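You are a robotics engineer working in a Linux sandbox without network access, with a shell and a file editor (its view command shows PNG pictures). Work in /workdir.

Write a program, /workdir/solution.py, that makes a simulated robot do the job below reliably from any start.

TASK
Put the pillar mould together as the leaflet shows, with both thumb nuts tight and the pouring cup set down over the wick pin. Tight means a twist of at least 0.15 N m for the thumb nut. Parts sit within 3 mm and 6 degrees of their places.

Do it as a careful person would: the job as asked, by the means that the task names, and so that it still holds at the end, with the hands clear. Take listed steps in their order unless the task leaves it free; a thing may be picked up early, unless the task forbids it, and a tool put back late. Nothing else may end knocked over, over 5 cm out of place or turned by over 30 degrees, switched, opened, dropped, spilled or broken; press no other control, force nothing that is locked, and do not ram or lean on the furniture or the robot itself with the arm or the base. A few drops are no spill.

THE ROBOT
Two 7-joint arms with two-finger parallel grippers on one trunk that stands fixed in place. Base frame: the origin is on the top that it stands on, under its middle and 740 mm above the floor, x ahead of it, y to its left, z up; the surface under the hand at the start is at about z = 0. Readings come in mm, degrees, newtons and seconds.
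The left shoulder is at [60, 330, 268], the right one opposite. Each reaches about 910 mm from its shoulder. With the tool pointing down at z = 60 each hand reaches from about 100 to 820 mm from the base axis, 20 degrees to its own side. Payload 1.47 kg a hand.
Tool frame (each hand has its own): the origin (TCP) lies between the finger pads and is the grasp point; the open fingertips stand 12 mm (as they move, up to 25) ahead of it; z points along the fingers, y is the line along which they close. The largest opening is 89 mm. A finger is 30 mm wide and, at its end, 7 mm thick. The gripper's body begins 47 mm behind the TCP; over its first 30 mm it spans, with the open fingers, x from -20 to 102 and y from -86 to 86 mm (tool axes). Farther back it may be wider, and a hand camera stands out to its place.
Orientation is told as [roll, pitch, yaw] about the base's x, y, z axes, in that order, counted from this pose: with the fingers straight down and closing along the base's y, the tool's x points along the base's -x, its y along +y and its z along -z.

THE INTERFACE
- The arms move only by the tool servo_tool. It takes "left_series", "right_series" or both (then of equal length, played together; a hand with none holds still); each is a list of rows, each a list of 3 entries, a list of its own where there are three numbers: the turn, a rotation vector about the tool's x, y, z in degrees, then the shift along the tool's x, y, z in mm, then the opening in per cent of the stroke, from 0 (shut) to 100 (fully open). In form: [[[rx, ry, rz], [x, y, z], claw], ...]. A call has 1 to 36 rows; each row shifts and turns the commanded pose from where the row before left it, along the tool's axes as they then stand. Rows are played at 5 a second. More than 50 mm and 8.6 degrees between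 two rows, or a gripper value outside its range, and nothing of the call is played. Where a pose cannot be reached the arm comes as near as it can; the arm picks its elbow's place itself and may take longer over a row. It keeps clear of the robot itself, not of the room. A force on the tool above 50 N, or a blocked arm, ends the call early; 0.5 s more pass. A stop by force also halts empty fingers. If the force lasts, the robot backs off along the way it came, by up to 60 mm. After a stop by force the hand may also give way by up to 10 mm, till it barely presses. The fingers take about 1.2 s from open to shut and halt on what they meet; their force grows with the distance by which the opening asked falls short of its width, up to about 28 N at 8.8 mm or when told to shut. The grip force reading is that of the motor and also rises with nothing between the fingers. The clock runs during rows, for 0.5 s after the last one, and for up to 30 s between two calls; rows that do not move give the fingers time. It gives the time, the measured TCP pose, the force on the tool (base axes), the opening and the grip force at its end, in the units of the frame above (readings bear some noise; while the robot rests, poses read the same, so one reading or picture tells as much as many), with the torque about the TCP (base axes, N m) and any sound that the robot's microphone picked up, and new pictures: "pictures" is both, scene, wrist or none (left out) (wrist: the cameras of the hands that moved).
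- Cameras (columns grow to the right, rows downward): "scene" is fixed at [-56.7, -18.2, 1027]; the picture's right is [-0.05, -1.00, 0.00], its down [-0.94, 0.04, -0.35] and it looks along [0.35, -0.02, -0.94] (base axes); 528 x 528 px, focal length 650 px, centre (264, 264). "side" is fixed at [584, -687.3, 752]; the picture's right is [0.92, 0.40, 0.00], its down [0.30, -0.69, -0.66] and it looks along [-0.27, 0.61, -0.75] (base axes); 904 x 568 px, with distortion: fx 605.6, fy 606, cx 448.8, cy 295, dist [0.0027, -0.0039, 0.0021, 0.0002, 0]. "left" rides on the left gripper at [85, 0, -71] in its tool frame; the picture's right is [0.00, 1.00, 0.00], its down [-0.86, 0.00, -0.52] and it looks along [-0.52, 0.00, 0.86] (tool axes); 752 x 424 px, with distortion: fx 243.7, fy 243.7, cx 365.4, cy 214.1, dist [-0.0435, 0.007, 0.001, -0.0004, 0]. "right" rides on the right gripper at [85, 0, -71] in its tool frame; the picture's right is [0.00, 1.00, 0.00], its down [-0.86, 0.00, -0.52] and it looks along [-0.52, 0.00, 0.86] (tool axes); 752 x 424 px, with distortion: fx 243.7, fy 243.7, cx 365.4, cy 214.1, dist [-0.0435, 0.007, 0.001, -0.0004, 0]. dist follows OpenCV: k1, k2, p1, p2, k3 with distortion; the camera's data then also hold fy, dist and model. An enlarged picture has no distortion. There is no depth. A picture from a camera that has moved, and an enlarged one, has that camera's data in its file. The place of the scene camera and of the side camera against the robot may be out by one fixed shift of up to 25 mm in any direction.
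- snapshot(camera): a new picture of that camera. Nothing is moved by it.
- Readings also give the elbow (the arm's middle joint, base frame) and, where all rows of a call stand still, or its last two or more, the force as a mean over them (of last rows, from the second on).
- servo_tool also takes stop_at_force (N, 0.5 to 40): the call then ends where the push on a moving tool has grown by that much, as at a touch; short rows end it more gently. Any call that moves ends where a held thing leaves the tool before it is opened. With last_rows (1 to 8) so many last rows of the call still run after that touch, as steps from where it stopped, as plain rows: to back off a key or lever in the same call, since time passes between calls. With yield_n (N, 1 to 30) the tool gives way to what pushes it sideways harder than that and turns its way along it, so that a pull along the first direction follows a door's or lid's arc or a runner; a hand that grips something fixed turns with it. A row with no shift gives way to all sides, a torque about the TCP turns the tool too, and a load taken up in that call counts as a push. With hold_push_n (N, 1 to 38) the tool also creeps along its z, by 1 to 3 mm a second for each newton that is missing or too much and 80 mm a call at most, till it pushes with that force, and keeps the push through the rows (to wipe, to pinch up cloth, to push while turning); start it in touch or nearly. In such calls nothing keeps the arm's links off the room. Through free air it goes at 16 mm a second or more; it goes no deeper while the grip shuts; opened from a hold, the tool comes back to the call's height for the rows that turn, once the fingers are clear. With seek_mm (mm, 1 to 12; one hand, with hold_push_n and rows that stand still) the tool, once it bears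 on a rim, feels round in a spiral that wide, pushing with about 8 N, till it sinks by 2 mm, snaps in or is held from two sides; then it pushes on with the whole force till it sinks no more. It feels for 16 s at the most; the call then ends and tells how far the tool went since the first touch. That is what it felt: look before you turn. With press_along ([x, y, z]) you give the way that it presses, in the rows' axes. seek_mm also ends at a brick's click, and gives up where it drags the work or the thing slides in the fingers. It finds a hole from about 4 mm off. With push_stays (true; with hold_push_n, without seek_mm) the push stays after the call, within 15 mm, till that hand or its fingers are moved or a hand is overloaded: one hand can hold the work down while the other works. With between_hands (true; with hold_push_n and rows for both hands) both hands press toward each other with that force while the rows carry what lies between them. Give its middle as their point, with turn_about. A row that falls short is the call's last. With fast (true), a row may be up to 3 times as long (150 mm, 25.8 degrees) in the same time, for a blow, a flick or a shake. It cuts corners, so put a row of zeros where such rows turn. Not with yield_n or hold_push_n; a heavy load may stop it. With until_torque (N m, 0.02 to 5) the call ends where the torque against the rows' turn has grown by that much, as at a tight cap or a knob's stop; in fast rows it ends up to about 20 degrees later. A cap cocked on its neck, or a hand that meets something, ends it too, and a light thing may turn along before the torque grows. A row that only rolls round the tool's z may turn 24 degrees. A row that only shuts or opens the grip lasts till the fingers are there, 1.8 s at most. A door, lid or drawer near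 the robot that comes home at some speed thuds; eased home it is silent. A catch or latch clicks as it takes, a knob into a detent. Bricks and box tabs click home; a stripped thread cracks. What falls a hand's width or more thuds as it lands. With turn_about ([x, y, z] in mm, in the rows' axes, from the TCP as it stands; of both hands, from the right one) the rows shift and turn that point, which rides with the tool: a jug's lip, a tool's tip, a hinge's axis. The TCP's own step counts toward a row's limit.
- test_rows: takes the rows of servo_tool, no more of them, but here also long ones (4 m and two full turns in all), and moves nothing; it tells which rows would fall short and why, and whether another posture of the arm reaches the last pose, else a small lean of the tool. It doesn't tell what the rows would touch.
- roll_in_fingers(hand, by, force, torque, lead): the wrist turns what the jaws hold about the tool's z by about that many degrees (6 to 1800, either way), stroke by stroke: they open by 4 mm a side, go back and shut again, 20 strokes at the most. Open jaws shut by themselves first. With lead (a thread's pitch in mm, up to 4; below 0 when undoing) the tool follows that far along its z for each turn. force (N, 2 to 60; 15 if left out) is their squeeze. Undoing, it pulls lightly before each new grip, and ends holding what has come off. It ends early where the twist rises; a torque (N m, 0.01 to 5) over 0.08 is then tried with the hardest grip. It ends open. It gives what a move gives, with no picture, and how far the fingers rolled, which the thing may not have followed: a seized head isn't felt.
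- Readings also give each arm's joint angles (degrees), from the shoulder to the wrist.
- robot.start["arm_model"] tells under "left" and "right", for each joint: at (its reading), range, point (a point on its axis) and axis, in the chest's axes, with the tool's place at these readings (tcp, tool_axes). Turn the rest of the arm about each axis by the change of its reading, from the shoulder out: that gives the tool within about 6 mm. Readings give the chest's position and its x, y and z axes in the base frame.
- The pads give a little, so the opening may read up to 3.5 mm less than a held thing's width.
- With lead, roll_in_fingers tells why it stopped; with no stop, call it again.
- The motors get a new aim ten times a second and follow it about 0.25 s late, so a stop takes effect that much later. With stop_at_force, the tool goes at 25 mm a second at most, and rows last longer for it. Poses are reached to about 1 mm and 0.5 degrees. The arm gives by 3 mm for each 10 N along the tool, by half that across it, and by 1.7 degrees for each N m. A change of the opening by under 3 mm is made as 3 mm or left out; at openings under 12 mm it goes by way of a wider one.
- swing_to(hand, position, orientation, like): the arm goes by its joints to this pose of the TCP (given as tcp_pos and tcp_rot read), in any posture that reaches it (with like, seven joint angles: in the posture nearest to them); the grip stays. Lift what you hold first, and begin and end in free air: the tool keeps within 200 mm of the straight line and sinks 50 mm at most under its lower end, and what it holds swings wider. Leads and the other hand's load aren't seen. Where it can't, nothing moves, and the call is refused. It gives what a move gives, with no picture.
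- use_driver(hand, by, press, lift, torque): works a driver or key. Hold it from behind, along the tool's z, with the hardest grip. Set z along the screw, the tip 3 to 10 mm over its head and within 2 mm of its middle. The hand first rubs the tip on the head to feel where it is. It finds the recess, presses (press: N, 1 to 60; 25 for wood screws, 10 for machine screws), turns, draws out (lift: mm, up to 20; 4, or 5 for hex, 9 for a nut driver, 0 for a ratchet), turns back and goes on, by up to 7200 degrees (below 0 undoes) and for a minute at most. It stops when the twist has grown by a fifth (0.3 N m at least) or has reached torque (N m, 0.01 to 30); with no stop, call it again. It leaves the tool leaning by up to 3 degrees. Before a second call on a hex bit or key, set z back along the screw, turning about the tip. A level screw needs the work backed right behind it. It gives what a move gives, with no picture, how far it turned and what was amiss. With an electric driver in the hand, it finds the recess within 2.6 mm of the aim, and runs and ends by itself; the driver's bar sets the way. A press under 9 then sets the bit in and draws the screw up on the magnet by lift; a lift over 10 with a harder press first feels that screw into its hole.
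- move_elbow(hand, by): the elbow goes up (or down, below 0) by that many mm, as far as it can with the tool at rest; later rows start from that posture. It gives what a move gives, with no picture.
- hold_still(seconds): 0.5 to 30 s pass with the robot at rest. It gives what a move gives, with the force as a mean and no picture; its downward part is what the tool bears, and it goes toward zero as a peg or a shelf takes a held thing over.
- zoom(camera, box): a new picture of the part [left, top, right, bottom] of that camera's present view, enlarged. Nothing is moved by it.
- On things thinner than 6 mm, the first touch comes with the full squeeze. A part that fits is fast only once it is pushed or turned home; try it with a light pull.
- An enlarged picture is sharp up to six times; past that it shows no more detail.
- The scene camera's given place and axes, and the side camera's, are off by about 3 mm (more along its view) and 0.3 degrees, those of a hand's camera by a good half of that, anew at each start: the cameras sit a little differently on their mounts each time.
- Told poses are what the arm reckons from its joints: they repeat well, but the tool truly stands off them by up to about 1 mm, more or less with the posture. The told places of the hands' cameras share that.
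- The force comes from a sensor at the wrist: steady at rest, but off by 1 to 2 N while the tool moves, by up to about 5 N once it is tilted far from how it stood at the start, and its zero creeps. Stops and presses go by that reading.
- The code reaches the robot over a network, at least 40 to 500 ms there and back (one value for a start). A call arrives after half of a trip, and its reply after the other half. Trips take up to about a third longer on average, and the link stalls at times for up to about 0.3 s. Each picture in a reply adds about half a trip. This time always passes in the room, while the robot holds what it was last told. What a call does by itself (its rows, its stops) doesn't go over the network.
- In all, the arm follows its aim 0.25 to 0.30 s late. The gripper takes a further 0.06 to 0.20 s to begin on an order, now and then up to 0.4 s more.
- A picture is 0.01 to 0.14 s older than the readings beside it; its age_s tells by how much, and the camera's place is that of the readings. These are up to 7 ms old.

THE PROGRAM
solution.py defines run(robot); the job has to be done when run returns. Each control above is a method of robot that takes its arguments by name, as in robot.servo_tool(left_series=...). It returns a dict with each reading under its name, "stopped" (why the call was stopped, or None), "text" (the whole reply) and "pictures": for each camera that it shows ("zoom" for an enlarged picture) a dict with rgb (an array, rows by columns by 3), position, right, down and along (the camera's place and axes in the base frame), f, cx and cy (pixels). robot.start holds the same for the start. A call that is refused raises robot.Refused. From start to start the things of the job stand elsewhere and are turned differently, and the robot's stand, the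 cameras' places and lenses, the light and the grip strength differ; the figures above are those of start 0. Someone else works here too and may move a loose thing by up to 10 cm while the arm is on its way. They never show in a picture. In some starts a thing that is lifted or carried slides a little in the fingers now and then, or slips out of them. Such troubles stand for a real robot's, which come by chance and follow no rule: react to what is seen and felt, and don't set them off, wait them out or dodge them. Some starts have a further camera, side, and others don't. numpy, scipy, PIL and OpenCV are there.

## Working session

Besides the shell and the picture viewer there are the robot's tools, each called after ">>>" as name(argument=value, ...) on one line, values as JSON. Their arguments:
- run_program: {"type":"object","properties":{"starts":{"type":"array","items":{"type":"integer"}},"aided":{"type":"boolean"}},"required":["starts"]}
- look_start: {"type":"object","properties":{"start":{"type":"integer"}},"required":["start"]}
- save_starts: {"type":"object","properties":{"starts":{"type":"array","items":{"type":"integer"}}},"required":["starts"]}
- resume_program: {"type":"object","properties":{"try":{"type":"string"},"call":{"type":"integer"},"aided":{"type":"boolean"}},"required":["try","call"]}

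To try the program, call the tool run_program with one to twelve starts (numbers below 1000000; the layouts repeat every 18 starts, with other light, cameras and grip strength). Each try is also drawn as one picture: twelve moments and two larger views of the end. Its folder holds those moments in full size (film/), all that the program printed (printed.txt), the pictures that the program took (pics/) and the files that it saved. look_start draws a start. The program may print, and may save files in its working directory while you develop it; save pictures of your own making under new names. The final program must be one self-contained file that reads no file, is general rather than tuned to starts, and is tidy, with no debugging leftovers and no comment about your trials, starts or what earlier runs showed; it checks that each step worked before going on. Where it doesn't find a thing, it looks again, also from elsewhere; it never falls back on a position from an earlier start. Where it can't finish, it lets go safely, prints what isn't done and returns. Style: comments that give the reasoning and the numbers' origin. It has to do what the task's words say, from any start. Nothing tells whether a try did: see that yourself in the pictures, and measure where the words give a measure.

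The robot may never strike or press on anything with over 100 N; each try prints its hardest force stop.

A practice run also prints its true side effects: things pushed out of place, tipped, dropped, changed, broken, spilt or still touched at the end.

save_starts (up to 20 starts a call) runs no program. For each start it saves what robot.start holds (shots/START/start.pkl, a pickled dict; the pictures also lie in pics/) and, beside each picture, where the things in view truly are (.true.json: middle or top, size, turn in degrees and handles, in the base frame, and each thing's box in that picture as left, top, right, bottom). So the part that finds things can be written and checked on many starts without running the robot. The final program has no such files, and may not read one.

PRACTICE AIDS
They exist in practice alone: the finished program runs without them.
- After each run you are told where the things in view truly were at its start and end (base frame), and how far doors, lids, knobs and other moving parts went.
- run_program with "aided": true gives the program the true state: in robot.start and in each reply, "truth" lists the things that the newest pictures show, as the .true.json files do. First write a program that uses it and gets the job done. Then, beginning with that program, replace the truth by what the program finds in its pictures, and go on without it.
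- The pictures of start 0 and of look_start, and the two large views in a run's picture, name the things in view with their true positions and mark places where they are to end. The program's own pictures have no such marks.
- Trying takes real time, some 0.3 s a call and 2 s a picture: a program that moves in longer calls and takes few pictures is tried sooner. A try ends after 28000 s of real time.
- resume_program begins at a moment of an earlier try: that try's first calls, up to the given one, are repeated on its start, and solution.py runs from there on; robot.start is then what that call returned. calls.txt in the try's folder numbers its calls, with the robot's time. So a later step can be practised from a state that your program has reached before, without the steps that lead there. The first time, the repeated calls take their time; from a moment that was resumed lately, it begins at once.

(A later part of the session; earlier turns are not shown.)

```bash
cd /workdir && cat src/30_vision.py
```

```text
# ----------------------------------------------------------------------------------------
# Vision
# ----------------------------------------------------------------------------------------

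class Camera:
    """fix is the camera's true pose in the frame of its told pose; calibration finds it."""

    def __init__(self, name):
        self.name, self.fix = name, np.eye(4)


def told_pose(picture):
    return from_axes(*(picture[key] for key in ("position", "right", "down", "along")))


class View:
    """One picture with its camera; for a hand camera also the tool's pose and opening."""

    def __init__(self, picture, camera, tool=None, width=None, gain=None):
        self.camera, self.told, self.tool, self.width = camera, told_pose(picture), tool, width
        self.focal = np.array([picture["f"], picture.get("fy", picture["f"])])
        self.centre = np.array([picture["cx"], picture["cy"]]) - 0.5  # array indices
        self.dist = np.array(picture.get("dist", np.zeros(5)), float)
        rgb = picture["rgb"].astype(np.float32)
        self.size = np.array(rgb.shape[1::-1])
        self.gain = grey_balance(rgb) if gain is None else gain
        self.rgb = rgb * self.gain
        self._layers = {}

    @property
    def pose(self):
        return self.told @ self.camera.fix

    @property
    def eye(self):
        return place(self.pose)

    def project(self, points):
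        """Pixels of points; those behind the lens or far outside it land off the picture."""
        local = apply(inverse(self.pose), points)
        depth = np.maximum(local[..., 2], 1e-3)
        x, y = local[..., 0] / depth, local[..., 1] / depth
        k1, k2, p1, p2, k3 = self.dist
        r2 = np.minimum(x * x + y * y, 6.0)
        scale = 1 + r2 * (k1 + r2 * (k2 + r2 * k3))
        bent = np.stack([x * scale + 2 * p1 * x * y + p2 * (r2 + 2 * x * x),
                         y * scale + 2 * p2 * x * y + p1 * (r2 + 2 * y * y)], -1)
        return np.where(r2[..., None] < 6.0, bent * self.focal + self.centre, -1e4)

    def rays(self, pixels):
        flat = (np.asarray(pixels, float).reshape(-1, 1, 2) - self.centre) / self.focal
        flat = cv2.undistortPoints(flat, np.eye(3), self.dist).reshape(-1, 2)
        return unit(np.c_[flat, np.ones(len(flat))]) @ self.pose[:3, :3].T

    def on_level(self, pixels, z):
        """Where the rays through the pixels meet the level plane at height z."""
        rays = self.rays(pixels)
        return self.eye + rays * ((z - self.eye[2]) / np.minimum(rays[:, 2], -1e-3))[:, None]

    def pixels_per_mm(self, point):
        return self.focal[0] / max(apply(inverse(self.pose), point)[2], 20.0)

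    def in_frame(self, pixels, margin=3):
        return np.all((pixels >= margin) & (pixels < self.size - margin), axis=-1)

    def behind_gripper(self, points):
        """Which points this camera's own fingers or palm hide."""
        if self.tool is None:
            return np.zeros(len(points), bool)
        to_tool = inverse(self.tool)
        eye = apply(to_tool, self.eye)
        ways = apply(to_tool, points) - eye
        boxes = gripper_boxes(self.width)[:-3] + [[-1, -0.3, -1], [1, 0.3, 1]]
        cuts = (boxes[:, :, None, :] - eye) / np.where(abs(ways) < 1e-9, 1e-9, ways)
        enter, leave = cuts.min(1).max(-1), cuts.max(1).min(-1)
        return np.any((enter < leave) & (enter < 1) & (leave > 0), axis=0)

    def layer(self, colour, blur):
        """The share (0..1) of a colour in each pixel; for None, the shades themselves."""
        if (colour, blur) not in self._layers:
            if colour is None:
                image = np.sqrt(self.rgb + 10)  # evens out edges in light and in shadow
            else:
                image = colour_share(cv2.GaussianBlur(self.rgb, (0, 0), 0.8), colour)
            self._layers[colour, blur] = cv2.GaussianBlur(image, (0, 0), blur)
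        return self._layers[colour, blur]


def grey_balance(rgb):
    """Gains that take out the colour cast: board, table and walls are mostly grey."""
    pixels = rgb[::4, ::4].reshape(-1, 3)
    top, low = pixels.max(1), pixels.min(1)
    grey = pixels[(top > 45) & (top < 250) & (top - low < 0.25 * top)]
    if len(grey) < 200:
        return np.ones(3, np.float32)
    return 1 / np.median(grey / grey.mean(1, keepdims=True), axis=0)


def colour_share(rgb, colour):
    """Chroma over brightness, so that shadow hardly matters; 0.5 is the border.

    The parts reach about twice the border's value. The pink wall, the blue-grey camera
    pole and the wooden stand (against yellow) stay at about half of it.
    """
    r, g, b = np.moveaxis(rgb / (rgb.sum(-1, keepdims=True) + 25), -1, 0)
    strength = {"pink": lambda: np.minimum(r - g, 2.2 * (b - g)) / 0.09,
                "blue": lambda: np.minimum(b - r, 2.5 * (g - r)) / 0.14,
                "yellow": lambda: np.minimum(g - b, r - b) / 0.14}[colour]()
    return np.clip(strength - 0.5, 0, 1).astype(np.float32)


def crosses(part, points, directions, steps):
    """Whether the lines from points along directions, tried at steps, enter the part."""
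    to_part = inverse(part.pose)
    start, way = apply(to_part, points), directions @ to_part[:3, :3].T
    near = np.linalg.norm(np.cross(part.shape.middle - start, way), axis=1) < part.shape.radius
    hit = np.zeros(len(points), bool)
    tried = start[near, None] + steps[:, None] * way[near, None]
    hit[near] = part.shape.contains(tried).any(1)
    return hit


SIGHT_STEPS = np.r_[0.3, 0.6, 1, 1.5, 2.2, 3, 4, 5.5, np.arange(7, 200, 2.0)]


def visible_edges(part, view, others):
    """Edge samples of a part that the view shows: points and tangents, in the base frame."""
    samples = part.shape.edges_from(apply(inverse(part.pose), view.eye))
    points, tangents = apply(part.pose, samples[:, :3]), samples[:, 3:] @ part.pose[:3, :3].T
    keep = view.in_frame(view.project(points)) & ~view.behind_gripper(points)
    for blocker in (part, *others):
        index = np.flatnonzero(keep)
        keep[index] = ~crosses(blocker, points[index], unit(view.eye - points[index]), SIGHT_STEPS)
    return points[keep], tangents[keep]


class Edges:
    """The visible edge samples of a part in a view, each with the picture's edges near it.

    With by_colour only the silhouette counts, and only where the part's colour ends the
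    right way round: that finds the part from far off. Without, any change of shade does.
    """

    PEAKS = 4

    def __init__(self, part, view, others, reach, by_colour):
        self.view = view
        points, tangents = visible_edges(part, view, others)
        sight = unit(view.eye - points)
        across = unit(np.cross(tangents, sight))
        if by_colour:
            steps = np.r_[-SIGHT_STEPS[:50], 0, SIGHT_STEPS[:50]]
            inner, outer = (crosses(part, points + s * across, sight, steps) for s in (-0.7, 0.7))
            across *= np.where(inner, 1, -1)[:, None]
            points, tangents, across = (a[inner != outer] for a in (points, tangents, across))
        self.local = apply(inverse(part.pose), points)
        pixels = view.project(points)
        along = unit(view.project(points + 0.1 * tangents) - pixels)
        self.normals = along[:, ::-1] * [1, -1]
        self.normals *= np.sign(((view.project(points + across) - pixels) * self.normals)
                                .sum(1, keepdims=True))
        self.scale = view.pixels_per_mm(part.middle)
        self.peaks = self.strength = np.zeros((len(points), self.PEAKS))
        if len(points):
            self._search(pixels, along, max(reach * self.scale, 3.0),
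                         part.shape.colour if by_colour else None)

    def _search(self, pixels, along, reach, colour):
        step = max(0.5, reach / 24)
        offsets = step * np.arange(-round(reach / step) - 2, round(reach / step) + 3)
        image = self.view.layer(colour, max(0.7, round(step)))
        profile = 0
        for slide in (-1.5, 0, 1.5):  # a mean along the edge quiets the grain
            at = (pixels + slide * along)[:, None] + offsets[:, None] * self.normals[:, None]
            profile = profile + cv2.remap(image, at.astype(np.float32), None, cv2.INTER_CUBIC,
                                          borderMode=cv2.BORDER_REPLICATE) / 3
        change = profile[:, :-2] - profile[:, 2:]
        # Scaled so that a clear edge gives about 1 and grain about 0.1.
        slope = np.maximum(change, 0) / 0.15 if colour else np.linalg.norm(change, axis=2) / 0.6
        before, here, after = slope[:, :-2], slope[:, 1:-1], slope[:, 2:]
        strength = here * ((here > before) & (here >= after) & (here > 0.2))
        exact = offsets[2:-2] + step * (before - after) / (2 * np.minimum(
            before - 2 * here + after, -1e-6))
        best = np.argsort(-strength, axis=1)[:, :self.PEAKS]
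        self.strength = np.minimum(np.take_along_axis(strength, best, 1), 2.0)
        found = np.where(self.strength > 0, np.take_along_axis(exact, best, 1), 0)
        self.peaks = (pixels * self.normals).sum(1, keepdims=True) + found

    def levels(self, pose):
        """The samples' places along their normals, in pixels, with the part at pose."""
        return (self.view.project(apply(pose, self.local)) * self.normals).sum(1)

    def match(self, levels, tolerance):
        """Each sample's distance to the edge that suits it best, and the trust in it."""
        sigma = max(tolerance * self.scale, 0.7)
        gaps = self.peaks - levels[:, None]
        trust = np.sqrt(self.strength) * np.exp(-0.5 * (gaps / sigma) ** 2)
        best = trust.argmax(1)[:, None]
        return (np.take_along_axis(gaps, best, 1)[:, 0],
                np.take_along_axis(trust, best, 1)[:, 0] / sigma ** 2)

    def hits(self, pose):
        near = abs(self.peaks - self.levels(pose)[:, None]) < max(0.35 * self.scale, 1.0)
        return np.any(near & (self.strength > 0), axis=1)


# How far a pose may stray from the first guess: three shifts (mm), three turns (degrees).
FREE = (10, 10, 10, 20, 20, 20)
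RESTING = (10, 10, 1.5, 0.3, 0.3, 10)
LEVEL = (10, 10, 0.01, 0.01, 0.01, 10)
MOUNT_SPREAD = (2.5, 2.5, 3.5, 0.25, 0.25, 0.25)  # the stated error of a hand camera's pose


def nudge(step):
    return shift(step[:3]) @ turn(step[3:])


def fit(part, views, spread, reach, others=(), frame=None, calibrate=None):
    """Move the part until its edges lie on those of the pictures.

    It moves in the axes of frame (by default the base's, about the part's middle), held
    back by spread. reach is how far off the guess may be. calibrate names a camera whose
    mounting error is found along with it. Returns the part and the share of its visible
    edges that the pictures bear out.
    """
    frame = shift(part.middle) if frame is None else frame
    start, first_fix = inverse(frame) @ part.pose, calibrate and calibrate.fix
    prior = 1 / np.square(np.r_[spread, MOUNT_SPREAD if calibrate else []])
    state = np.zeros(len(prior))

    def pose_for(values):
        if calibrate:
            calibrate.fix = first_fix @ nudge(values[6:])
        return frame @ nudge(values[:6]) @ start

    reaches = [reach / 2 ** k for k in range(6) if reach / 2 ** k > 1.1] + [1.0, 0.7]
    for stage in reaches:
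        moved = Part(part.shape, pose_for(state))
        by_colour = bool(part.shape.colour) and stage > 1.1
        found = [Edges(moved, view, others, stage, by_colour) for view in views]
        found = [edges for edges in found if len(edges.local)]
        if not found:
            return Part(part.shape, pose_for(0 * state)), 0.0

        def levels(values):
            pose = pose_for(values)
            return np.concatenate([edges.levels(pose) for edges in found])

        jacobian = np.column_stack([(levels(state + 0.01 * e) - levels(state - 0.01 * e)) / 0.02
                                    for e in np.eye(len(state))])
        for tolerance in stage * np.geomspace(0.6, 0.2, 6):
            pose = pose_for(state)
            gaps, trust = np.hstack([edges.match(edges.levels(pose), tolerance) for edges in found])
            weighted = jacobian.T * trust * 0.25  # neighbouring samples share their errors
            state = state + np.linalg.solve(weighted @ jacobian + np.diag(prior),
                                            weighted @ gaps - prior * state)
    pose = pose_for(state)
    hits = np.concatenate([edges.hits(pose) for edges in found])
    return Part(part.shape, pose), hits.sum() / max(len(hits), 25)


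def refit(part, views, reach, others=()):
    """Fit a part that most likely still rests as it did, but may have tilted."""
    if part.shape is PIN and part.tilt < 10:  # it stands in a hole, and can only lean
        return fit(part, views, (1.5, 1.5, 0.3, 1.2, 1.2, 0.1), min(reach, 4), others,
                   frame=shift(place(part.pose)))
    rested, share = fit(part, views, RESTING, reach, others)
    if share > 0.8:
        return rested, share
    tilted, tilted_share = fit(part, views, FREE, reach, others)
    return (tilted, tilted_share) if tilted_share > share + 0.08 else (rested, share)


def blobs(view, colour, z, known):
    """Patches of a colour that are no known part: their middles at height z and sizes in mm^2."""
    mask = (view.layer(colour, 0.7) > 0.5).astype(np.uint8)
    mask = cv2.morphologyEx(mask, cv2.MORPH_CLOSE, np.ones((3, 3), np.uint8))
    for part in known:
        if part.shape.colour == colour or part.shape is STAND:  # wood may pass for yellow
            mask[cv2.dilate(silhouette(part, view, 1), np.ones((7, 7), np.uint8)) > 0] = 0
    _, _, stats, centres = cv2.connectedComponentsWithStats(mask)
    result = []
    for area, centre in zip(stats[1:, cv2.CC_STAT_AREA], centres[1:]):
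        if area >= 20:
            point = view.on_level(centre, z)[0]
            slant = unit(point - view.eye) @ view.pose[:3, 2]
            if not view.behind_gripper(point[None])[0]:
                result.append((point, area * slant / view.pixels_per_mm(point) ** 2))
    return result


def silhouette(part, view, shrink):
    """The part's outline filled in, in a picture that is shrink times smaller."""
    pixels = np.round((view.project(part.skin) + 0.5) / shrink - 0.5).astype(int)
    size = np.round(view.size / shrink).astype(int)
    pixels = pixels[np.all((pixels >= 0) & (pixels < size), axis=1)]
    mask = np.zeros(size[::-1], np.uint8)
    mask[pixels[:, 1], pixels[:, 0]] = 1
    return cv2.morphologyEx(mask, cv2.MORPH_CLOSE, np.ones((3, 3), np.uint8))


def colour_match(part, view, search):
    """How well the part's silhouette covers a patch of its colour and ends where that ends.

    Returns the best match (1 is perfect) within search mm, and the part slid there.
    """
    shrink = max(1.0, round(2.0 * view.pixels_per_mm(part.middle) * 2) / 2)
    body = silhouette(part, view, shrink)
    if body.sum() < 10:
        return 0.0, part
    fringe = cv2.dilate(body, np.ones((5, 5), np.uint8))
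    x, y, w, h = cv2.boundingRect(fringe)
    fringe = fringe - body
    template = (body / body.sum() - 0.7 * fringe / max(fringe.sum(), 1))[y:y + h, x:x + w]
    pad = round(search * view.pixels_per_mm(part.middle) / shrink)
    share = cv2.resize(view.layer(part.shape.colour, 0.7), body.shape[::-1],
                       interpolation=cv2.INTER_AREA)
    window = np.pad(share, pad)[y:y + h + 2 * pad, x:x + w + 2 * pad]
    scores = cv2.matchTemplate(window, template.astype(np.float32), cv2.TM_CCORR)
    _, best, _, spot = cv2.minMaxLoc(scores)
    middle = part.middle
    moved = view.on_level(view.project(middle) + shrink * (np.array(spot) - pad), middle[2])[0]
    return best, Part(part.shape, shift(moved - middle) @ part.pose)


def pose_by_colour(shape, views, xy, support, others=()):
    """Find how a coloured part lies near xy, trying each way in which it can rest.

    support(xy) is the height of the top there. Returns the part and a score up to 1.
    """
    guesses = []
    for index, rest in enumerate(shape.rests):
        spins = shape.is_round and abs(rest[2, 2]) > 0.99
        ranked = []
        for yaw in [0] if spins else range(0, 360, 15):
            part = resting(shape, turn(Z, yaw) @ rest, xy, support(xy))
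            _, part = colour_match(part, views[0], 45)
            _, part = colour_match(part, views[0], 8)
            ranked.append((np.mean([colour_match(part, view, 8)[0] for view in views]), part))
        ranked.sort(key=lambda guess: -guess[0])
        # A half turned end for end looks much the same, so keep the runner-up as well.
        unlike = [guess for guess in ranked if np.linalg.norm(
            rotation_vector(inverse(ranked[0][1].pose) @ guess[1].pose)) > 100]
        guesses += ranked[:1] + unlike[:1]
    guesses.sort(key=lambda guess: -guess[0])
    results = []
    for match, part in guesses[:6]:
        if match > guesses[0][0] - 0.2:
            part, share = refit(part, views, 8, others)
            match = np.mean([colour_match(part, view, 0)[0] for view in views])
            results.append((part, (share + match) / 2))
    return max(results, key=lambda result: result[1])


def poses_by_edges(shape, view, z, area, count=3, grid=2.0):
    """Likely poses of a flat, upright shape that stands at height z within area (x0, y0, x1, y1).

    The picture is mapped onto the plane of the shape's top face, and the face's edges are
    slid and turned over it. Edge directions are doubled, so light and dark may swap.
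    """
    levels = shape.edges[:, 2]
    top = max(np.unique(levels), key=lambda level: (abs(levels - level) < 0.8).sum() + level / 99)
    samples = shape.edges[abs(levels - top) < 0.8]
    plane = np.stack(np.meshgrid(np.arange(area[0], area[2], grid),
                                 np.arange(area[1], area[3], grid), z + top), -1)[:, :, 0]
    pixels = view.project(plane)
    image = cv2.remap(view.layer(None, 0.7).mean(2), pixels.astype(np.float32), None,
                      cv2.INTER_LINEAR, borderMode=cv2.BORDER_REPLICATE)
    slope = (cv2.Sobel(image, -1, 1, 0) + 1j * cv2.Sobel(image, -1, 0, 1)) / 8
    field = slope ** 2 / (abs(slope) ** 2 + 0.15 ** 2) * view.in_frame(pixels)
    half = math.ceil(shape.radius / grid)
    found = []
    for yaw in range(0, 180, 2):
        spin = np.exp(1j * math.radians(yaw))
        points = (samples[:, 0] + 1j * samples[:, 1]) * spin / grid
        template = np.zeros((2 * half + 1, 2 * half + 1), complex)
        np.add.at(template, (np.round(points.imag).astype(int) + half,
                             np.round(points.real).astype(int) + half),
                  -((samples[:, 3] + 1j * samples[:, 4]) * spin) ** 2 / len(samples))
        scores = sum(cv2.filter2D(take(field).astype(np.float32), -1,
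                                  take(template).astype(np.float32),
                                  borderType=cv2.BORDER_CONSTANT) for take in (np.real, np.imag))
        _, score, _, (column, row) = cv2.minMaxLoc(scores)
        found.append((score, Part(shape, shift(plane[row, column, :2], z) @ turn(Z, yaw))))
    result = []
    for score, part in sorted(found, key=lambda item: -item[0]):
        if all(np.linalg.norm(part.middle - other.middle) > 15 for _, other in result):
            result.append((score, part))
    return result[:count]


def enlarge(robot, view, points, margin):
    """Have the camera of a view enlarge the points, with margin mm around them."""
    points = np.reshape(points, (-1, 3))
    pixels = np.clip(view.project(points), 0, view.size)
    low, high = pixels.min(0), pixels.max(0)
    size = high - low + 2 * margin * view.pixels_per_mm(points.mean(0))
    size = view.size * np.clip((size / view.size).max(), 1 / 6, 1)  # sharp up to six times
    corner = np.clip((low + high - size) / 2, 0, view.size - size)
    box = [int(value) for value in (*corner, *(corner + size))]
    return robot.zoom(camera=view.camera.name, box=box)["pictures"]["zoom"]
```

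```bash
cd /workdir && cat src/40_motion.py src/50_bench.py
```

```text
# ----------------------------------------------------------------------------------------
# Arms and hands
# ----------------------------------------------------------------------------------------

class Arm:
    """An arm's kinematics, from the model that the robot gives of it."""

    # A wall may stand 200 mm beside a shoulder (y = 330); the elbow's housing is 115 mm thick.
    ELBOW_SPREAD = 400.0
    JOINT_MARGIN = 8.0

    def __init__(self, model, chest):
        self.at, self.range = np.array(model["at"]), np.array(model["range"])
        self.points = apply(chest, model["point"])
        self.axes = unit(np.array(model["axis"]) @ chest[:3, :3].T)
        self.tool = chest @ from_axes(model["tcp"], *model["tool_axes"])
        self.shoulder = self.points[0]

    def forward(self, joints):
        """The tool's pose, and a point on each joint's axis and that axis."""
        pose, points, axes = np.eye(4), [], []
        for point, axis, angle in zip(self.points, self.axes, joints - self.at):
            points.append(pose[:3, :3] @ point + pose[:3, 3])
            axes.append(pose[:3, :3] @ axis)
            step = turn(axis, angle)
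            step[:3, 3] = point - step[:3, :3] @ point
            pose = pose @ step
        return pose @ self.tool, np.array(points), np.array(axes)

    def solve(self, tool, seed, fixed=()):
        """The joints that reach the pose with the least change from seed, as rows do; or None."""
        joints, lever = np.array(seed, float), 300.0  # mm that count as much as one radian
        for _ in range(25):
            pose, points, axes = self.forward(joints)
            twist = cv2.Rodrigues(tool[:3, :3] @ pose[:3, :3].T)[0].ravel()
            error = np.r_[place(tool) - place(pose), lever * twist]
            if np.linalg.norm(error) < 0.5:
                return joints
            jacobian = np.r_[np.cross(axes, place(pose) - points).T, lever * axes.T]
            jacobian[:, list(fixed)] = 0
            step = np.degrees(jacobian.T @ np.linalg.solve(jacobian @ jacobian.T + 100 * np.eye(6),
                                                           error))
            joints += step * min(1, 30 / abs(step).max())
        return None

    def follow(self, joints, goal):
        """The joints after a straight move to goal; None if the arm may not go that way."""
        for tool in straight(self.forward(joints)[0], goal, 40, 15):
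            joints = self.solve(tool, joints)
            if joints is None or not self.allows(joints):
                return None
        return joints

    def slack(self, joints):
        """Degrees left to the nearest joint's end."""
        return np.minimum(joints - self.range[:, 0], self.range[:, 1] - joints).min()

    def allows(self, joints):
        spheres = self.spheres(joints)
        # The forearm's corner is 30 mm slimmer than the elbow.
        spread = max(abs(spheres[3, 1]), abs(spheres[4, 1]) - 30)
        return self.slack(joints) > self.JOINT_MARGIN and spread < self.ELBOW_SPREAD

    def spheres(self, joints):
        """The links as rows of (x, y, z, radius): shoulder to elbow (3), corner (4) to flange."""
        tool, points, axes = self.forward(joints)
        corner = points[4] + axes[4] * ((points[3] - points[4]) @ axes[4])
        centres = np.vstack([np.linspace(points[0], points[3], 4), np.linspace(corner, points[4], 5),
                             apply(tool, [(0, 0, -330), (0, 0, -250)])])
        return np.c_[centres, [100, 85, 85, 100, 75, 60, 60, 70, 75, 55, 55]]

    def postures(self, tool):
        """Postures for a pose: with the elbow straight up first, then swung to the sides."""
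        flange = apply(tool, (0, 0, -260)) - self.shoulder
        if np.linalg.norm(flange) > 720:  # upper arm 298, forearm 351, wrist 76
            return
        bearing = heading(flange) * np.sign(self.axes[0, 2])
        upright = tool[2, 2] < -0.95
        for swivel in (0, 15, -15, 35, -35):
            for wrist in [(0, 60)] if upright else [(0, 60), (80, 60), (-80, 60), (0, -40)]:
                joints = self.solve(tool, [bearing, -10, swivel, 120, *wrist, 0], fixed=[2])
                if joints is not None:
                    joints[[0, 4, 6]] = wrap(joints[[0, 4, 6]])
                    if self.allows(joints):
                        yield joints


def straight(start, goal, step, angle):
    """Poses along the straight line to goal, at most step mm and angle degrees apart."""
    way, twist = place(goal) - place(start), rotation_vector(inverse(start) @ goal)
    count = max(1, math.ceil(max(np.linalg.norm(way) / step, np.linalg.norm(twist) / angle)))
    return [shift(way * k / count) @ start @ turn(twist, k / count) for k in range(1, count + 1)]


class Hand:
    """One arm with its gripper and camera: its newest readings and its simple moves."""

    def __init__(self, robot, name):
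        start = robot.start
        self.robot, self.name, self.side = robot, name, 1 if name == "left" else -1
        self.arm = Arm(start["arm_model"][name],
                       from_axes(start["chest position"], *start["chest axes"]))
        self.read(start)
        self.aim = self.pose   # the commanded pose, from which rows count
        self.claw = 100.0
        self.load = None       # what it holds: a Load
        self.camera = Camera(name)
        self.lens = View(start["pictures"][name], self.camera)
        self.mount = inverse(self.pose) @ self.lens.told

    def read(self, reply):
        def reading(key):
            return np.array(reply[f"{self.name}_{key}"], float)

        roll, pitch, yaw = reading("tcp_rot")
        self.pose = (shift(reading("tcp_pos")) @ turn(Z, yaw) @ turn(Y, pitch) @ turn(X, roll)
                     @ FINGERS_DOWN)
        self.joints, self.width = reading("joint angles"), float(reading("width"))
        self.force, self.torque = reading("ft_force"), reading("torque")
        self.stopped, self.rested = reply["stopped"], False
        return reply

    def series(self, poses):
        steps = [inverse(a) @ b for a, b in zip([self.aim, *poses], poses)]
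        rows = [[rotation_vector(step).tolist(), place(step).tolist(), self.claw] for step in steps]
        return {f"{self.name}_series": rows}

    def play(self, poses, **options):
        """Go through the poses; False if a force ended the move early."""
        for first in range(0, len(poses), 36):
            reply = self.read(self.robot.servo_tool(**self.series(poses[first:first + 36]),
                                                    **options))
            fell_short = "out of reach" in reply["text"]
            self.aim = self.pose if self.stopped or fell_short else poses[first:first + 36][-1]
            if fell_short:
                raise Setback(f"the {self.name} arm fell short of a pose")
            if self.stopped:
                return False
        return True

    def reaches(self, *poses):
        """Ask the robot whether straight moves through the poses are open to this arm."""
        return bool(self.robot.test_rows(**self.series(poses)).get("every row is in reach"))

    def move(self, goal):
        """A straight move through free air."""
        for _ in range(3):
            if not self.play(straight(self.aim, goal, 35, 7)):
                raise Setback(f"the {self.name} hand was stopped: {self.stopped}")
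            distance, angle = apart(self.pose, goal)
            if distance < 2.2 and angle < 1.3:  # what friction in the joints may leave
                return
            self.aim = self.pose  # a push or a roll has moved the commanded pose

    def feel(self, goal, force, step=5.0):
        """A straight, slow move that ends at a touch; True if it got all the way."""
        return self.play(straight(self.aim, goal, step, 3), stop_at_force=force)

    def home_in(self, goal, point, force):
        """Come down the last few mm to goal so that point (tool frame) is right over its place.

        Friction leaves the joints up to 1 mm short, so each step adds what the one before
        left undone. Returns that correction, for going on downward; None after a touch.
        """
        bias, target = np.eye(4), apply(goal, point)
        for height in (6, 4.5, 3, 1.5, 0):
            if not self.feel(bias @ shift(0, 0, height) @ goal, force):
                return None
            miss = 0.8 * (target - apply(self.pose, point))
            twist = 0.8 * rotation_vector(goal @ inverse(self.pose))[2]
            bias = shift(target + (*miss[:2], 0)) @ turn(Z, twist) @ shift(-target) @ bias
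        return bias

    def swing(self, goal, joints):
        yaw, pitch, roll = Rotation.from_matrix((goal @ FINGERS_DOWN)[:3, :3]).as_euler("ZYX", True)
        try:
            self.read(self.robot.swing_to(hand=self.name, position=place(goal).tolist(),
                                          orientation=[roll, pitch, yaw], like=joints.tolist()))
        except self.robot.Refused as refusal:
            raise Setback(f"the {self.name} arm cannot swing there: {refusal}") from None
        self.aim = self.pose if self.stopped else goal
        if self.stopped:
            raise Setback(f"the {self.name} arm was stopped: {self.stopped}")

    def set_opening(self, width):
        self.claw = min(100.0, 100 * width / STROKE)
        self.play([self.aim])

    def rest(self):
        """The arm creeps on by some tenths of a millimetre after a call; wait that out."""
        if not self.rested:
            self.read(self.robot.hold_still(seconds=0.5))
            self.rested = True

    def view(self, picture):
        """Pictures and TCP readings disagree by about 1 mm; rows go by the readings."""
        tool = told_pose(picture) @ inverse(self.mount)  # its axes have more digits
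        tool[:3, 3] = place(self.pose)
        return View({**picture, "position": place(tool @ self.mount)}, self.camera, tool,
                    self.width, self.lens.gain)

    def look_around(self):
        self.rest()
        return self.view(self.robot.snapshot(camera=self.name)["pictures"][self.name])

    def look_at(self, points, margin):
        """An enlarged picture of the points, with margin mm around them."""
        self.rest()
        self.lens.told = self.pose @ self.mount
        return self.view(enlarge(self.robot, self.lens, points, margin))
# ----------------------------------------------------------------------------------------
# Grasps
# ----------------------------------------------------------------------------------------

class Grasp:
    """A way to hold a shape. pose is the tool's in the part's frame; tip is where the shut
    fingers end. Of two grasps that both work, the one with less cost is taken."""

    def __init__(self, tip, closing, approach, width, cost=0.0):
        self.pose = from_axes(tip - tip_reach(width) * approach,
                              np.cross(closing, approach), closing, approach)
        self.width, self.cost = width, cost


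class Load:
    """A part in the fingers; pose is the part's in the tool's frame."""

    def __init__(self, shape, grasp):
        self.shape, self.grasp, self.pose = shape, grasp, inverse(grasp.pose)

    def at(self, tool):
        return Part(self.shape, tool @ self.pose)

    def squash(self, width):
        """The halves are rubber: in the grip they narrow to the fingers' opening."""
        narrowing = np.diag([1, width / self.grasp.width if self.shape is HALF else 1, 1, 1])
        return self.grasp.pose @ narrowing @ inverse(self.grasp.pose)


def around(step):
    return [turn(Z, angle) for angle in range(0, 360, step)]


def grasps_from_above(shape):
    """The grasps with which an upright part can be put into the mould."""
    if shape is HALF:
        # By the narrow end, set back so that the 30 mm pads miss the other half.
        return [Grasp((0, 17, 62), s * X, -Z, 50) for s in (1, -1)]
    if shape is COLLAR:
        # Off its middle: the palm comes down as far as the wick pin's top.
        return [Grasp((x, 0, 1), s * Y, -Z, 56) for x in (29, -29) for s in (1, -1)]
    if shape is PLATE:
        return [Grasp((0, 0, 1), s * Y, -Z, 46) for s in (1, -1)]
    height, width = {NUT: (3.5, 25.4), CUP: (14, 46), PIN: (PIN_LENGTH - 30, 4)}[shape]
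    return [Grasp((0, 0, height), spin[:3, 1], -Z, width) for spin in around(30)]


def grasps_from_any_side(part):
    """Grasps for standing a part up or fetching it out of a tight place."""
    shape = part.shape
    if shape is HALF:  # where the pads close on it, the closing direction, the width
        holds = [((0, 11, 60), X, 50), ((0, 11, 20), X, 56),
                 ((17, 11, 60), Y, 22), ((-17, 11, 60), Y, 22)]
    elif shape.is_round:
        height, width = {NUT: (9.5, 25.4), CUP: (22, 46), PIN: (PIN_LENGTH - 18, 4)}[shape]
        level = unit(np.cross(part.pose[2, :3], Z))  # across the axis, parallel to the table
        on_end = abs(part.axis[2]) > 0.98
        holds = [((0, 0, height), closing, width)
                 for closing in ([spin[:3, 0] for spin in around(45)[:4]] if on_end else [level])]
    else:
        holds = [((x, 0, 4), Y, shape.high[1] * 2) for x in (0, 40, -40)]
    depths = {HALF: (18, 8, 3), NUT: (8, 4), CUP: (14, 8), PIN: (1.2, -8)}.get(shape, (3,))
    grasps = []
    for point, closing, width in holds:
        if abs(part.pose[2, :3] @ closing) < 0.4:  # the fingers come down on both sides
            for angle in range(0, 360, 15):
                approach = turn(closing, angle)[:3, :3] @ -Z
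                lean = angle_between(part.pose[:3, :3] @ approach, -Z)
                if lean < 65:
                    grasps += [Grasp(point + depth * approach, s * closing, approach, width,
                                     cost=rank + (lean / 40) ** 2)
                               for rank, depth in enumerate(depths) for s in (1, -1)]
    return grasps


# ----------------------------------------------------------------------------------------
# What stands on the bench, and how the arms keep clear of it
# ----------------------------------------------------------------------------------------

TRAVEL_HEIGHT = 168.0  # the wick pin ends at 140, and a swing sags a little


def box_corners(boxes):
    return np.array([corner for box in boxes for corner in itertools.product(*box.T)])


def lowest_point(tool, load):
    points = apply(tool, box_corners(gripper_boxes(load.grasp.width if load else 0)))
    return (np.vstack([points, load.at(tool).corners]) if load else points)[:, 2].min()


def raised(tool, load=None):
    """The pose above tool in which hand and load pass over everything on the board."""
    return shift(0, 0, max(0, TRAVEL_HEIGHT - lowest_point(tool, load))) @ tool


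def gripper_gap(tool, width, cloud):
    """The distance from the gripper to the nearest of the points, up to 25 mm."""
    boxes = gripper_boxes(width)
    local = apply(inverse(tool), cloud)
    local = local[np.all((local > boxes[:, 0].min(0) - 25) & (local < boxes[:, 1].max(0) + 25), 1)]
    outside = np.maximum(boxes[:, 0] - local[:, None], local[:, None] - boxes[:, 1]).clip(0)
    return math.sqrt(np.square(outside).sum(2).min(initial=25 ** 2))


def post(xy, radius, low, high):
    return np.vstack([ring(radius, z)[::4, :3] + (*xy, 0) for z in np.arange(low, high, 10)])


class Bench:
    """The mould base with what is fixed around it, the loose parts and the fitted ones.

    The base's frame has x along the board and y away from the robot. The board, the pin's
    stand and the leaflet are placed in that frame, as measured in pictures.
    """

    def __init__(self, hands):
        self.base = None
        self.loose = []
        self.fitted = {}  # step: the part's pose in the base's frame
        self.columns = np.vstack([post(hand.arm.shoulder[:2], 68, 0, 200) for hand in hands])
        # The scene camera's pole stands on the origin, with a foot and a bracket.
        self.pole = np.vstack([post((0, 0), 55, 0, 60), post((40, 0), 35, 55, 110),
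                               post((-10, 0), 35, 60, 700)])

    def set_base(self, base):
        self.base = Part(BASE, base.pose @ turn(Z, 0 if base.pose[0, 1] > 0 else 180))

    @property
    def stand(self):
        return Part(STAND, self.base.pose @ shift(-150, 50, 0))

    def local(self, xy):
        return apply(inverse(self.base.pose), (xy[0], xy[1], 0))[:2]

    def support(self, xy):
        """The height of the top under xy: the board is 800 by 320."""
        along, across = self.local(xy)
        return BOARD_TOP if abs(along) < 400 and -150 < across < 170 else 0.0

    def may_hold_a_part(self, xy):
        """Leaves out the leaflet, the walls and the floor, which bear the parts' colours too."""
        along, across = self.local(xy)
        return xy[0] > 20 and abs(along) < 560 and across < (190 if abs(along) < 250 else 300)

    def in_mould(self, step):
        return Part(step.shape, self.base.pose @ self.fitted[step])

    def parts(self, without=None):
        if self.base is None:
            return []
        parts = [self.base, self.stand, *self.loose, *map(self.in_mould, self.fitted)]
        return [part for part in parts if part is not without]

    def furniture(self):
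        if self.base is None:
            return self.pole
        # The leaflet leans back from 185 mm behind the base to a height of 265.
        leaflet = [(x, 185 + 195 * t, 265 * t - BOARD_TOP)
                   for x in range(-240, 241, 15) for t in np.linspace(0, 1, 25)]
        return np.vstack([self.pole, apply(self.base.pose, leaflet)])

    def cloud(self, without=None):
        """Points on everything that a gripper must not meet."""
        return np.vstack([self.columns, self.furniture(),
                          *(part.skin[::2] for part in self.parts(without))])

    def floor_gap(self, tool, width):
        corners = apply(tool, box_corners(gripper_boxes(width)))
        return min(corner[2] - self.support(corner) for corner in corners[np.argsort(corners[:, 2])[:24]])


class Planner:
    """Judges poses and postures against the bench as it is now."""

    def __init__(self, bench, without=None):
        self.bench, self.cloud = bench, bench.cloud(without)
        self.tree = cKDTree(self.cloud[len(bench.columns):])
        self.known = {}

    def links_clear(self, hand, joints, other_joints):
        spheres = hand.arm.spheres(joints)[2:]
        others = hand.other.arm.spheres(other_joints)
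        gaps = np.linalg.norm(spheres[:, None, :3] - others[:, :3], axis=2) - others[:, 3]
        room = np.minimum.reduce([gaps.min(1), self.tree.query(spheres[:, :3])[0],
                                  spheres[:, 2] - BOARD_TOP])
        return np.all(room > spheres[:, 3])

    def way_down(self, hand, top, tool, other_joints):
        """A posture at top from which the arm can come straight to tool, and the one there."""
        for joints in hand.arm.postures(top):
            low = hand.arm.follow(joints, tool)
            if low is not None and all(self.links_clear(hand, q, other_joints)
                                       for q in (joints, low)):
                return joints, low
        return None, None

    def swing_clear(self, hand, start, end):
        """Whether hand and load stay in free air while the joints go evenly from start to end."""
        for joints in np.linspace(start, end, 12)[1:]:
            tool = hand.arm.forward(joints)[0]
            if not (abs(hand.arm.spheres(joints)[3, 1]) < Arm.ELBOW_SPREAD + 10
                    and lowest_point(tool, hand.load) > TRAVEL_HEIGHT - 22
                    and gripper_gap(tool, hand.width, self.cloud) > 5
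                    and self.links_clear(hand, joints, hand.other.joints)):
                return False
        return True

    def room(self, tool, width, play):
        """The least gap around the gripper while it shuts on width from play mm wider."""
        if self.bench.floor_gap(tool, width) < 0.6:
            return 0.0
        return min(gripper_gap(tool, opening, self.cloud) for opening in (width, width + play))

    def cost(self, hand, tool, load, play):
        """How awkward it is to take or leave the load with the tool at that pose."""
        key = (hand.name, load.grasp.width, play, *np.round(tool[:3].ravel(), 2))
            self.known[key] = math.inf
            gap = self.room(tool, load.grasp.width, play)
            if gap > 1.2:
                top, low = self.way_down(hand, raised(tool, load), tool, hand.other.parked)
                if top is not None:
                    slack = min(hand.arm.slack(top), hand.arm.slack(low))
                    radius = np.linalg.norm((place(tool) - hand.arm.shoulder)[:2])
                    self.known[key] = 12 / gap + 25 / slack + ((radius - 400) / 200) ** 2
```

```bash
cd /workdir && cat src/60_job.py
```

```text
# ----------------------------------------------------------------------------------------
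# The job
# ----------------------------------------------------------------------------------------

class Step:
    """One part of the leaflet. seats are its equally good poses in the base's frame; entry is
    how far above its seat it first meets the mould; push is the force that seats it."""

    def __init__(self, name, shape, seats, entry, push):
        self.name, self.shape, self.seats, self.entry, self.push = name, shape, seats, entry, push


def at_level(z, step, x=0.0):
    return [shift(x, 0, z) @ spin for spin in around(step)]


PIN_DEPTH = 14.0
HALF_SEATS = [seat @ shift(0, 0.25, 0) for seat in at_level(POCKET_FLOOR, 180)]
PIN_STEP = Step("wick pin", PIN, at_level(POCKET_FLOOR - PIN_DEPTH, 30), PIN_DEPTH, 4)
STEPS = [
    PIN_STEP,
    Step("first mould half", HALF, HALF_SEATS, 8, 8),
    Step("second mould half", HALF, HALF_SEATS, 8, 8),
    Step("clamp collar", COLLAR, at_level(POCKET_FLOOR + 40, 180), 41, 8),
    Step("top plate", PLATE, at_level(POCKET_FLOOR + 80, 180), 24, 8),
    Step("first thumb nut", NUT, at_level(POCKET_FLOOR + 88, 30, STUD_SPAN), 16, 4),
    Step("second thumb nut", NUT, at_level(POCKET_FLOOR + 88, 30, -STUD_SPAN), 16, 4),
    Step("pouring cup", CUP, at_level(POCKET_FLOOR + 81, 30), 31, 4),
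]
PICK_PLAY = 18.0     # how much wider than a part the fingers open to take it
RELEASE_PLAY = 9.0   # and to leave it: the studs leave no more room


class Job:
    def __init__(self, robot):
        self.robot = robot
        self.hands = [Hand(robot, "right"), Hand(robot, "left")]
        for hand, other in zip(self.hands, self.hands[::-1]):
            hand.other = other
            hand.parked = next(hand.arm.postures(self.parking(hand)))
        self.bench = Bench(self.hands)

    # -- moving ---------------------------------------------------------------------------

    @staticmethod
    def parking(hand):
        return pointing_down((440, 400 * hand.side, 400), 180)

    @staticmethod
    def lookout(hand):
        return pointing_down((400, 220 * hand.side, 330), 180)

    def travel(self, hand, goal):
        """Up to the travelling height, across in a swing, and down to goal."""
        planner, top = Planner(self.bench), raised(goal, hand.load)
        if lowest_point(hand.pose, hand.load) < TRAVEL_HEIGHT - 5:
            hand.move(raised(hand.aim, hand.load))
        joints, _ = planner.way_down(hand, top, goal, hand.other.joints)
        if joints is None:
            raise Setback(f"the {hand.name} arm has no posture for a pose")
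        if abs(joints - hand.joints).max() > 4:
            if not planner.swing_clear(hand, hand.joints, joints):
                lookout = self.lookout(hand)
                hand.swing(lookout, next(hand.arm.postures(lookout)))
            hand.swing(top, joints)
        if apart(hand.aim, goal) > (0.01, 0.01):
            hand.move(goal)

    def make_way_for(self, hand):
        if apart(hand.other.pose, self.parking(hand.other))[0] > 10:
            self.travel(hand.other, self.parking(hand.other))

    def viewpoints(self, hand, xy, z):
        """Poses over xy with the fingers down that the hand can take, by the wrist's angle."""
        planner, found = Planner(self.bench), []
        for yaw in range(0, 360, 20):
            tool = pointing_down((*xy[:2], z), yaw)
            joints, _ = planner.way_down(hand, tool, tool, hand.other.parked)
            if joints is not None and gripper_gap(tool, STROKE, planner.cloud) > 10:
                found.append((joints[6], tool))
        return [tool for _, tool in sorted(found, key=lambda item: item[0])]

    # -- finding --------------------------------------------------------------------------

    def find_base(self):
        for hand in self.hands:
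            self.travel(hand, self.lookout(hand))
        for hand in self.hands:
            view = hand.look_around()
            for _, guess in poses_by_edges(BASE, view, BOARD_TOP, (180, -300, 560, 300), count=2):
                base, share = fit(guess, [hand.look_at(guess.corners, 20)], RESTING, 8)
                if share > 0.5:
                    self.bench.set_base(resting(BASE, turn(Z, heading(base.pose[:3, 0])),
                                                base.middle, BOARD_TOP))
                    return
        raise GiveUp("the mould base is not to be seen")

    def calibrate(self, hand):
        """Find how the camera sits on the hand, from three sides of the base, which stays put."""
        self.make_way_for(hand)
        poses = self.viewpoints(hand, self.bench.base.middle, 200)
        views = []
        for tool in (poses[2], poses[len(poses) // 2], poses[-3]):
            self.travel(hand, tool)
            views.append(hand.look_at(self.bench.base.skin[::20], 8))
        base, share = fit(self.bench.base, views, LEVEL, 8, calibrate=hand.camera)
        if share < 0.5:
            raise Setback("the pictures of the base do not agree")
        self.bench.set_base(base)

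    def survey(self):
        """Find the loose parts anew."""
        bench = self.bench
        bench.loose = []
        for hand in self.hands:
            self.travel(hand, self.lookout(hand))
        views = {hand: hand.look_around() for hand in self.hands}
        self.find_coloured(views)
        self.find_plate(views)
        self.find_pin(views)

    def missing(self, shape):
        return (sum(step.shape is shape for step in STEPS)
                - sum(part.shape is shape for part in self.bench.parts()))

    def note(self, part):
        """Add a part to the loose ones, unless it is one that is known already."""
        if not any(other.shape.contains(apply(inverse(other.pose), part.skin)).mean() > 0.3
                   or other.shape is part.shape and np.linalg.norm(other.middle - part.middle) < 10
                   for other in self.bench.parts()):
            self.bench.loose.append(part)

    def find_coloured(self, views):
        bench = self.bench
        for shapes, z in (([HALF], 40), ([COLLAR], 20), ([NUT, CUP], 20)):
            tried = []
            while any(map(self.missing, shapes)):
                spots = [(np.linalg.norm(point - view.eye), hand, point)
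                         for hand, view in views.items()
                         for point, area in blobs(view, shapes[0].colour, z, bench.parts())
                         if area > 100 and bench.may_hold_a_part(point)
                         and all(h is not hand or np.linalg.norm(point - p) > 10 for h, p in tried)]
                if not spots:
                    break
                _, hand, point = min(spots, key=lambda spot: spot[0])
                tried.append((hand, point))
                view = hand.look_at(point, shapes[-1].radius + 25)
                part, score = max((pose_by_colour(shape, [view], point[:2], bench.support,
                                                  bench.parts()) for shape in shapes),
                                  key=lambda result: result[1])
                if score > 0.55 and self.missing(part.shape):
                    self.note(part)

    def find_plate(self, views):
        """The plate is as grey as the base, so it is known by its edges alone."""
        if not self.missing(PLATE):
            return
        x, y = place(self.bench.base.pose)[:2]
        guesses = [(score, hand, guess) for hand, view in views.items() for score, guess in
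                   poses_by_edges(PLATE, view, BOARD_TOP + 4, (60, y - 480, x + 240, y + 480))]
        for _, hand, guess in sorted(guesses, key=lambda item: -item[0])[:4]:
            part, share = fit(guess, [hand.look_at(guess.corners, 20)], (10, 10, 6, 1, 1, 10), 6,
                              self.bench.parts())
            if share > 0.6 and self.missing(PLATE):
                self.note(part)
                return

    def find_pin(self, views):
        guess = Part(PIN, self.bench.stand.pose @ shift(0, 0, 3))
        for hand in sorted(views, key=lambda h: np.linalg.norm(views[h].eye - guess.middle)):
            if self.missing(PIN):
                part, share = fit(guess, [hand.look_at(guess.corners, 10)], (2, 2, 1, 1, 1, 0.1), 3,
                                  self.bench.parts())
                if share > 0.5:
                    self.bench.loose.append(part)

    # -- planning -------------------------------------------------------------------------

    def free_seats(self, step):
        taken = [pose for done, pose in self.bench.fitted.items() if done.shape is step.shape]
        return [seat for seat in step.seats
                if all(np.linalg.norm(apply(seat, step.shape.middle) - apply(pose, step.shape.middle))
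                       > 10 for pose in taken)]

    def plan_fitting(self, step, part):
        """The cheapest (cost, hand, grasp, seat) that takes the part straight into the mould."""
        planner, best = Planner(self.bench, without=part), (math.inf, None, None, None)
        if part.tilt > 20:
            return best
        for hand, grasp in itertools.product(self.hands, grasps_from_above(step.shape)):
            load = Load(step.shape, grasp)
            pick = grasp.cost + planner.cost(hand, part.pose @ grasp.pose, load, PICK_PLAY)
            if pick < best[0]:
                for seat in self.free_seats(step):
                    tool = self.bench.base.pose @ seat @ grasp.pose
                    cost = pick + planner.cost(hand, tool, load, RELEASE_PLAY)
                    if cost < best[0]:
                        best = (cost, hand, grasp, seat)
        return best

    # -- handling -------------------------------------------------------------------------

    def confirm(self, part, views, reach):
        """Refine a loose part's pose from close views."""
        found, share = refit(part, views, reach, self.bench.parts(without=part))
        if share < 0.55:
            raise Setback(f"the {part.shape.name} is not where it was")
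        part.pose = found.pose

    def pick(self, hand, part, grasp):
        bench = self.bench

        def tool():
            pose = part.pose @ grasp.pose
            if angle_between(pose[:3, 2], -Z) < 2.5:  # no more than the error of the pictures
                pose = shift(place(pose)) @ least_turn(pose[:3, 2], -Z) @ shift(-place(pose)) @ pose
            return pose

        def poised():
            """Open fingers just above the part's top."""
            return shift(0, 0, part.skin[:, 2].max() + 12 - lowest_point(tool(), None)) @ tool()

        self.make_way_for(hand)
        hand.set_opening(grasp.width + PICK_PLAY)
        # Two views from sides well apart give the part's height and tilt as well.
        self.travel(hand, min(self.viewpoints(hand, part.middle, 195), key=lambda pose:
                              abs(angle_between(pose[:3, 0], tool()[:3, 0]) - 70)))
        views = [hand.look_at(part.corners, 15)]
        self.confirm(part, views, 8)
        self.travel(hand, raised(tool()))
        if not hand.feel(poised(), 4, step=10):
            raise Setback(f"something is in the way above the {part.shape.name}")
        views.append(hand.look_at(part.corners, 10))
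        self.confirm(part, views, 4)
        hand.move(poised())
        if not hand.feel(tool(), 4):
            raise Setback(f"the fingers touched something beside the {part.shape.name}")
        hand.set_opening(0)
        if not -4.5 < hand.width - grasp.width < 2.5 or hand.width < 0.5:
            raise Setback(f"the fingers did not close on the {part.shape.name}")
        hand.load = Load(part.shape, grasp)
        hand.load.pose = inverse(hand.pose) @ part.pose
        hand.load.pose = shift(0, -apply(hand.load.pose, apply(grasp.pose, (0, 0, 15)))[1], 0) @ hand.load.pose
        bench.loose.remove(part)
        hand.feel(shift(0, 0, 30) @ hand.aim, 12)

    def sight_load(self, hand):
        """Measure how the load sits in the fingers now."""
        load = hand.load
        skin = load.at(hand.pose).skin[::10]
        view = hand.look_at([skin, skin - 15 * Z], 8)
        squash, pads = load.squash(hand.width), view.tool @ shift(0, 0, 15)
        # The pads leave the part free to slide along their faces and to pivot between them.
        spread = (0.3, 1, 0.3, 0.5, 0.1, 0.1) if load.shape is PIN else (3, 1, 3, 0.5, 5, 0.5)
        best, best_share = None, 0.4
        for angle, drop in itertools.product((0, 10, -10, 22, -22), (0, 6, 12, 18, 25)):
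            guess = shift(-drop * Z) @ pads @ turn(Y, angle) @ inverse(pads) @ view.tool @ load.pose
            held, share = fit(Part(load.shape, guess @ squash), [view], spread, 4,
                              self.bench.parts(), frame=pads)
            if share > best_share:
                best, best_share = held, share
            if share > 0.75:
                break
        if best is None:
            raise Setback(f"the {load.shape.name} is not in the fingers as it should be")
        load.pose = inverse(view.tool) @ best.pose @ inverse(squash)

    def sight_base(self, hand):
        """Measure the base from where the hand is: the arm's small errors vary with its posture."""
        bench = self.bench
        view = hand.look_at(bench.base.skin[::20], 8)
        others = bench.parts(without=bench.base) + ([hand.load.at(view.tool)] if hand.load else [])
        base, share = fit(bench.base, [view], LEVEL, 3, others)
        if share > 0.4:
            bench.set_base(base)

    def insert(self, hand, step, seat):
        bench = self.bench

        def tool(height, aside=0.0):
            return bench.base.pose @ seat @ shift(0, aside, height) @ inverse(hand.load.pose)

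        aside = 3.0 if step.shape is HALF else 0.0
        self.travel(hand, raised(tool(0, aside), hand.load))
        self.sight_load(hand)
        self.sight_base(hand)
        if step.shape is PIN:
            # How far the pin stands out of the fingers is felt on the floor beside its hole.
            hand.move(raised(tool(0, 9), hand.load))
            if hand.feel(tool(step.entry - 6, 9), 2):
                raise Setback("the wick pin does not reach the floor of the pocket")
            hand.load.pose = inverse(hand.pose) @ at_height(hand.load.at(hand.pose).pose,
                                                            BOARD_TOP + POCKET_FLOOR)
            hand.move(tool(step.entry + 9, 9))
            hand.move(tool(step.entry + 9))
        elif not hand.feel(raised(tool(0, aside), hand.load), 4) or not hand.feel(tool(step.entry + 9, aside), 4):
            raise Setback(f"the {step.name} touched something above its place")
        for attempt in range(4):
            self.sight_load(hand)
            self.sight_base(hand)
            bias = hand.home_in(tool(step.entry + 1.5), place(hand.load.pose), step.push)
            if bias is not None:
                hand.feel(bias @ tool(-3), step.push, step=2.5)
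            height = (hand.pose - tool(0))[2, 3]
            if height < 1.5 or step.shape is NUT and height < step.entry - 1:
                return
            hand.move(tool(step.entry + 9))
        raise Setback(f"the {step.name} does not go home")

    def release(self, hand):
        part = hand.load.at(hand.pose)
        hand.set_opening(hand.load.grasp.width + RELEASE_PLAY)
        hand.load = None
        hand.move(raised(hand.aim))
        return part

    def tighten(self, hand):
        for _ in range(4):
            reply = hand.read(self.robot.roll_in_fingers(hand=hand.name, by=1800, force=15,
                                                         torque=0.25, lead=1))
            hand.aim = hand.pose
            if "twist" in str(reply["stopped"]):
                break

    def do(self, step):
        plans = [(*self.plan_fitting(step, part), part)
                 for part in self.bench.loose if part.shape is step.shape]
        cost, hand, grasp, seat, part = min(plans, key=lambda plan: plan[0])
        if cost == math.inf:
            raise GiveUp("no plan")
        self.pick(hand, part, grasp)
        self.insert(hand, step, seat)
        if step.shape is NUT:
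            self.tighten(hand)
        part = self.release(hand)
        part, share = fit(part, [hand.look_at(part.corners, 10)], (3, 3, 3, 3, 3, 3), 3,
                          self.bench.parts())
        self.bench.fitted[step] = inverse(self.bench.base.pose) @ part.pose

    def run(self):
        self.find_base()
        for hand in self.hands[::-1]:
            self.calibrate(hand)
        self.survey()
        for step in STEPS:
            self.do(step)
        for hand in self.hands:
            self.travel(hand, self.parking(hand))


def run(robot):
    Job(robot).run()
```

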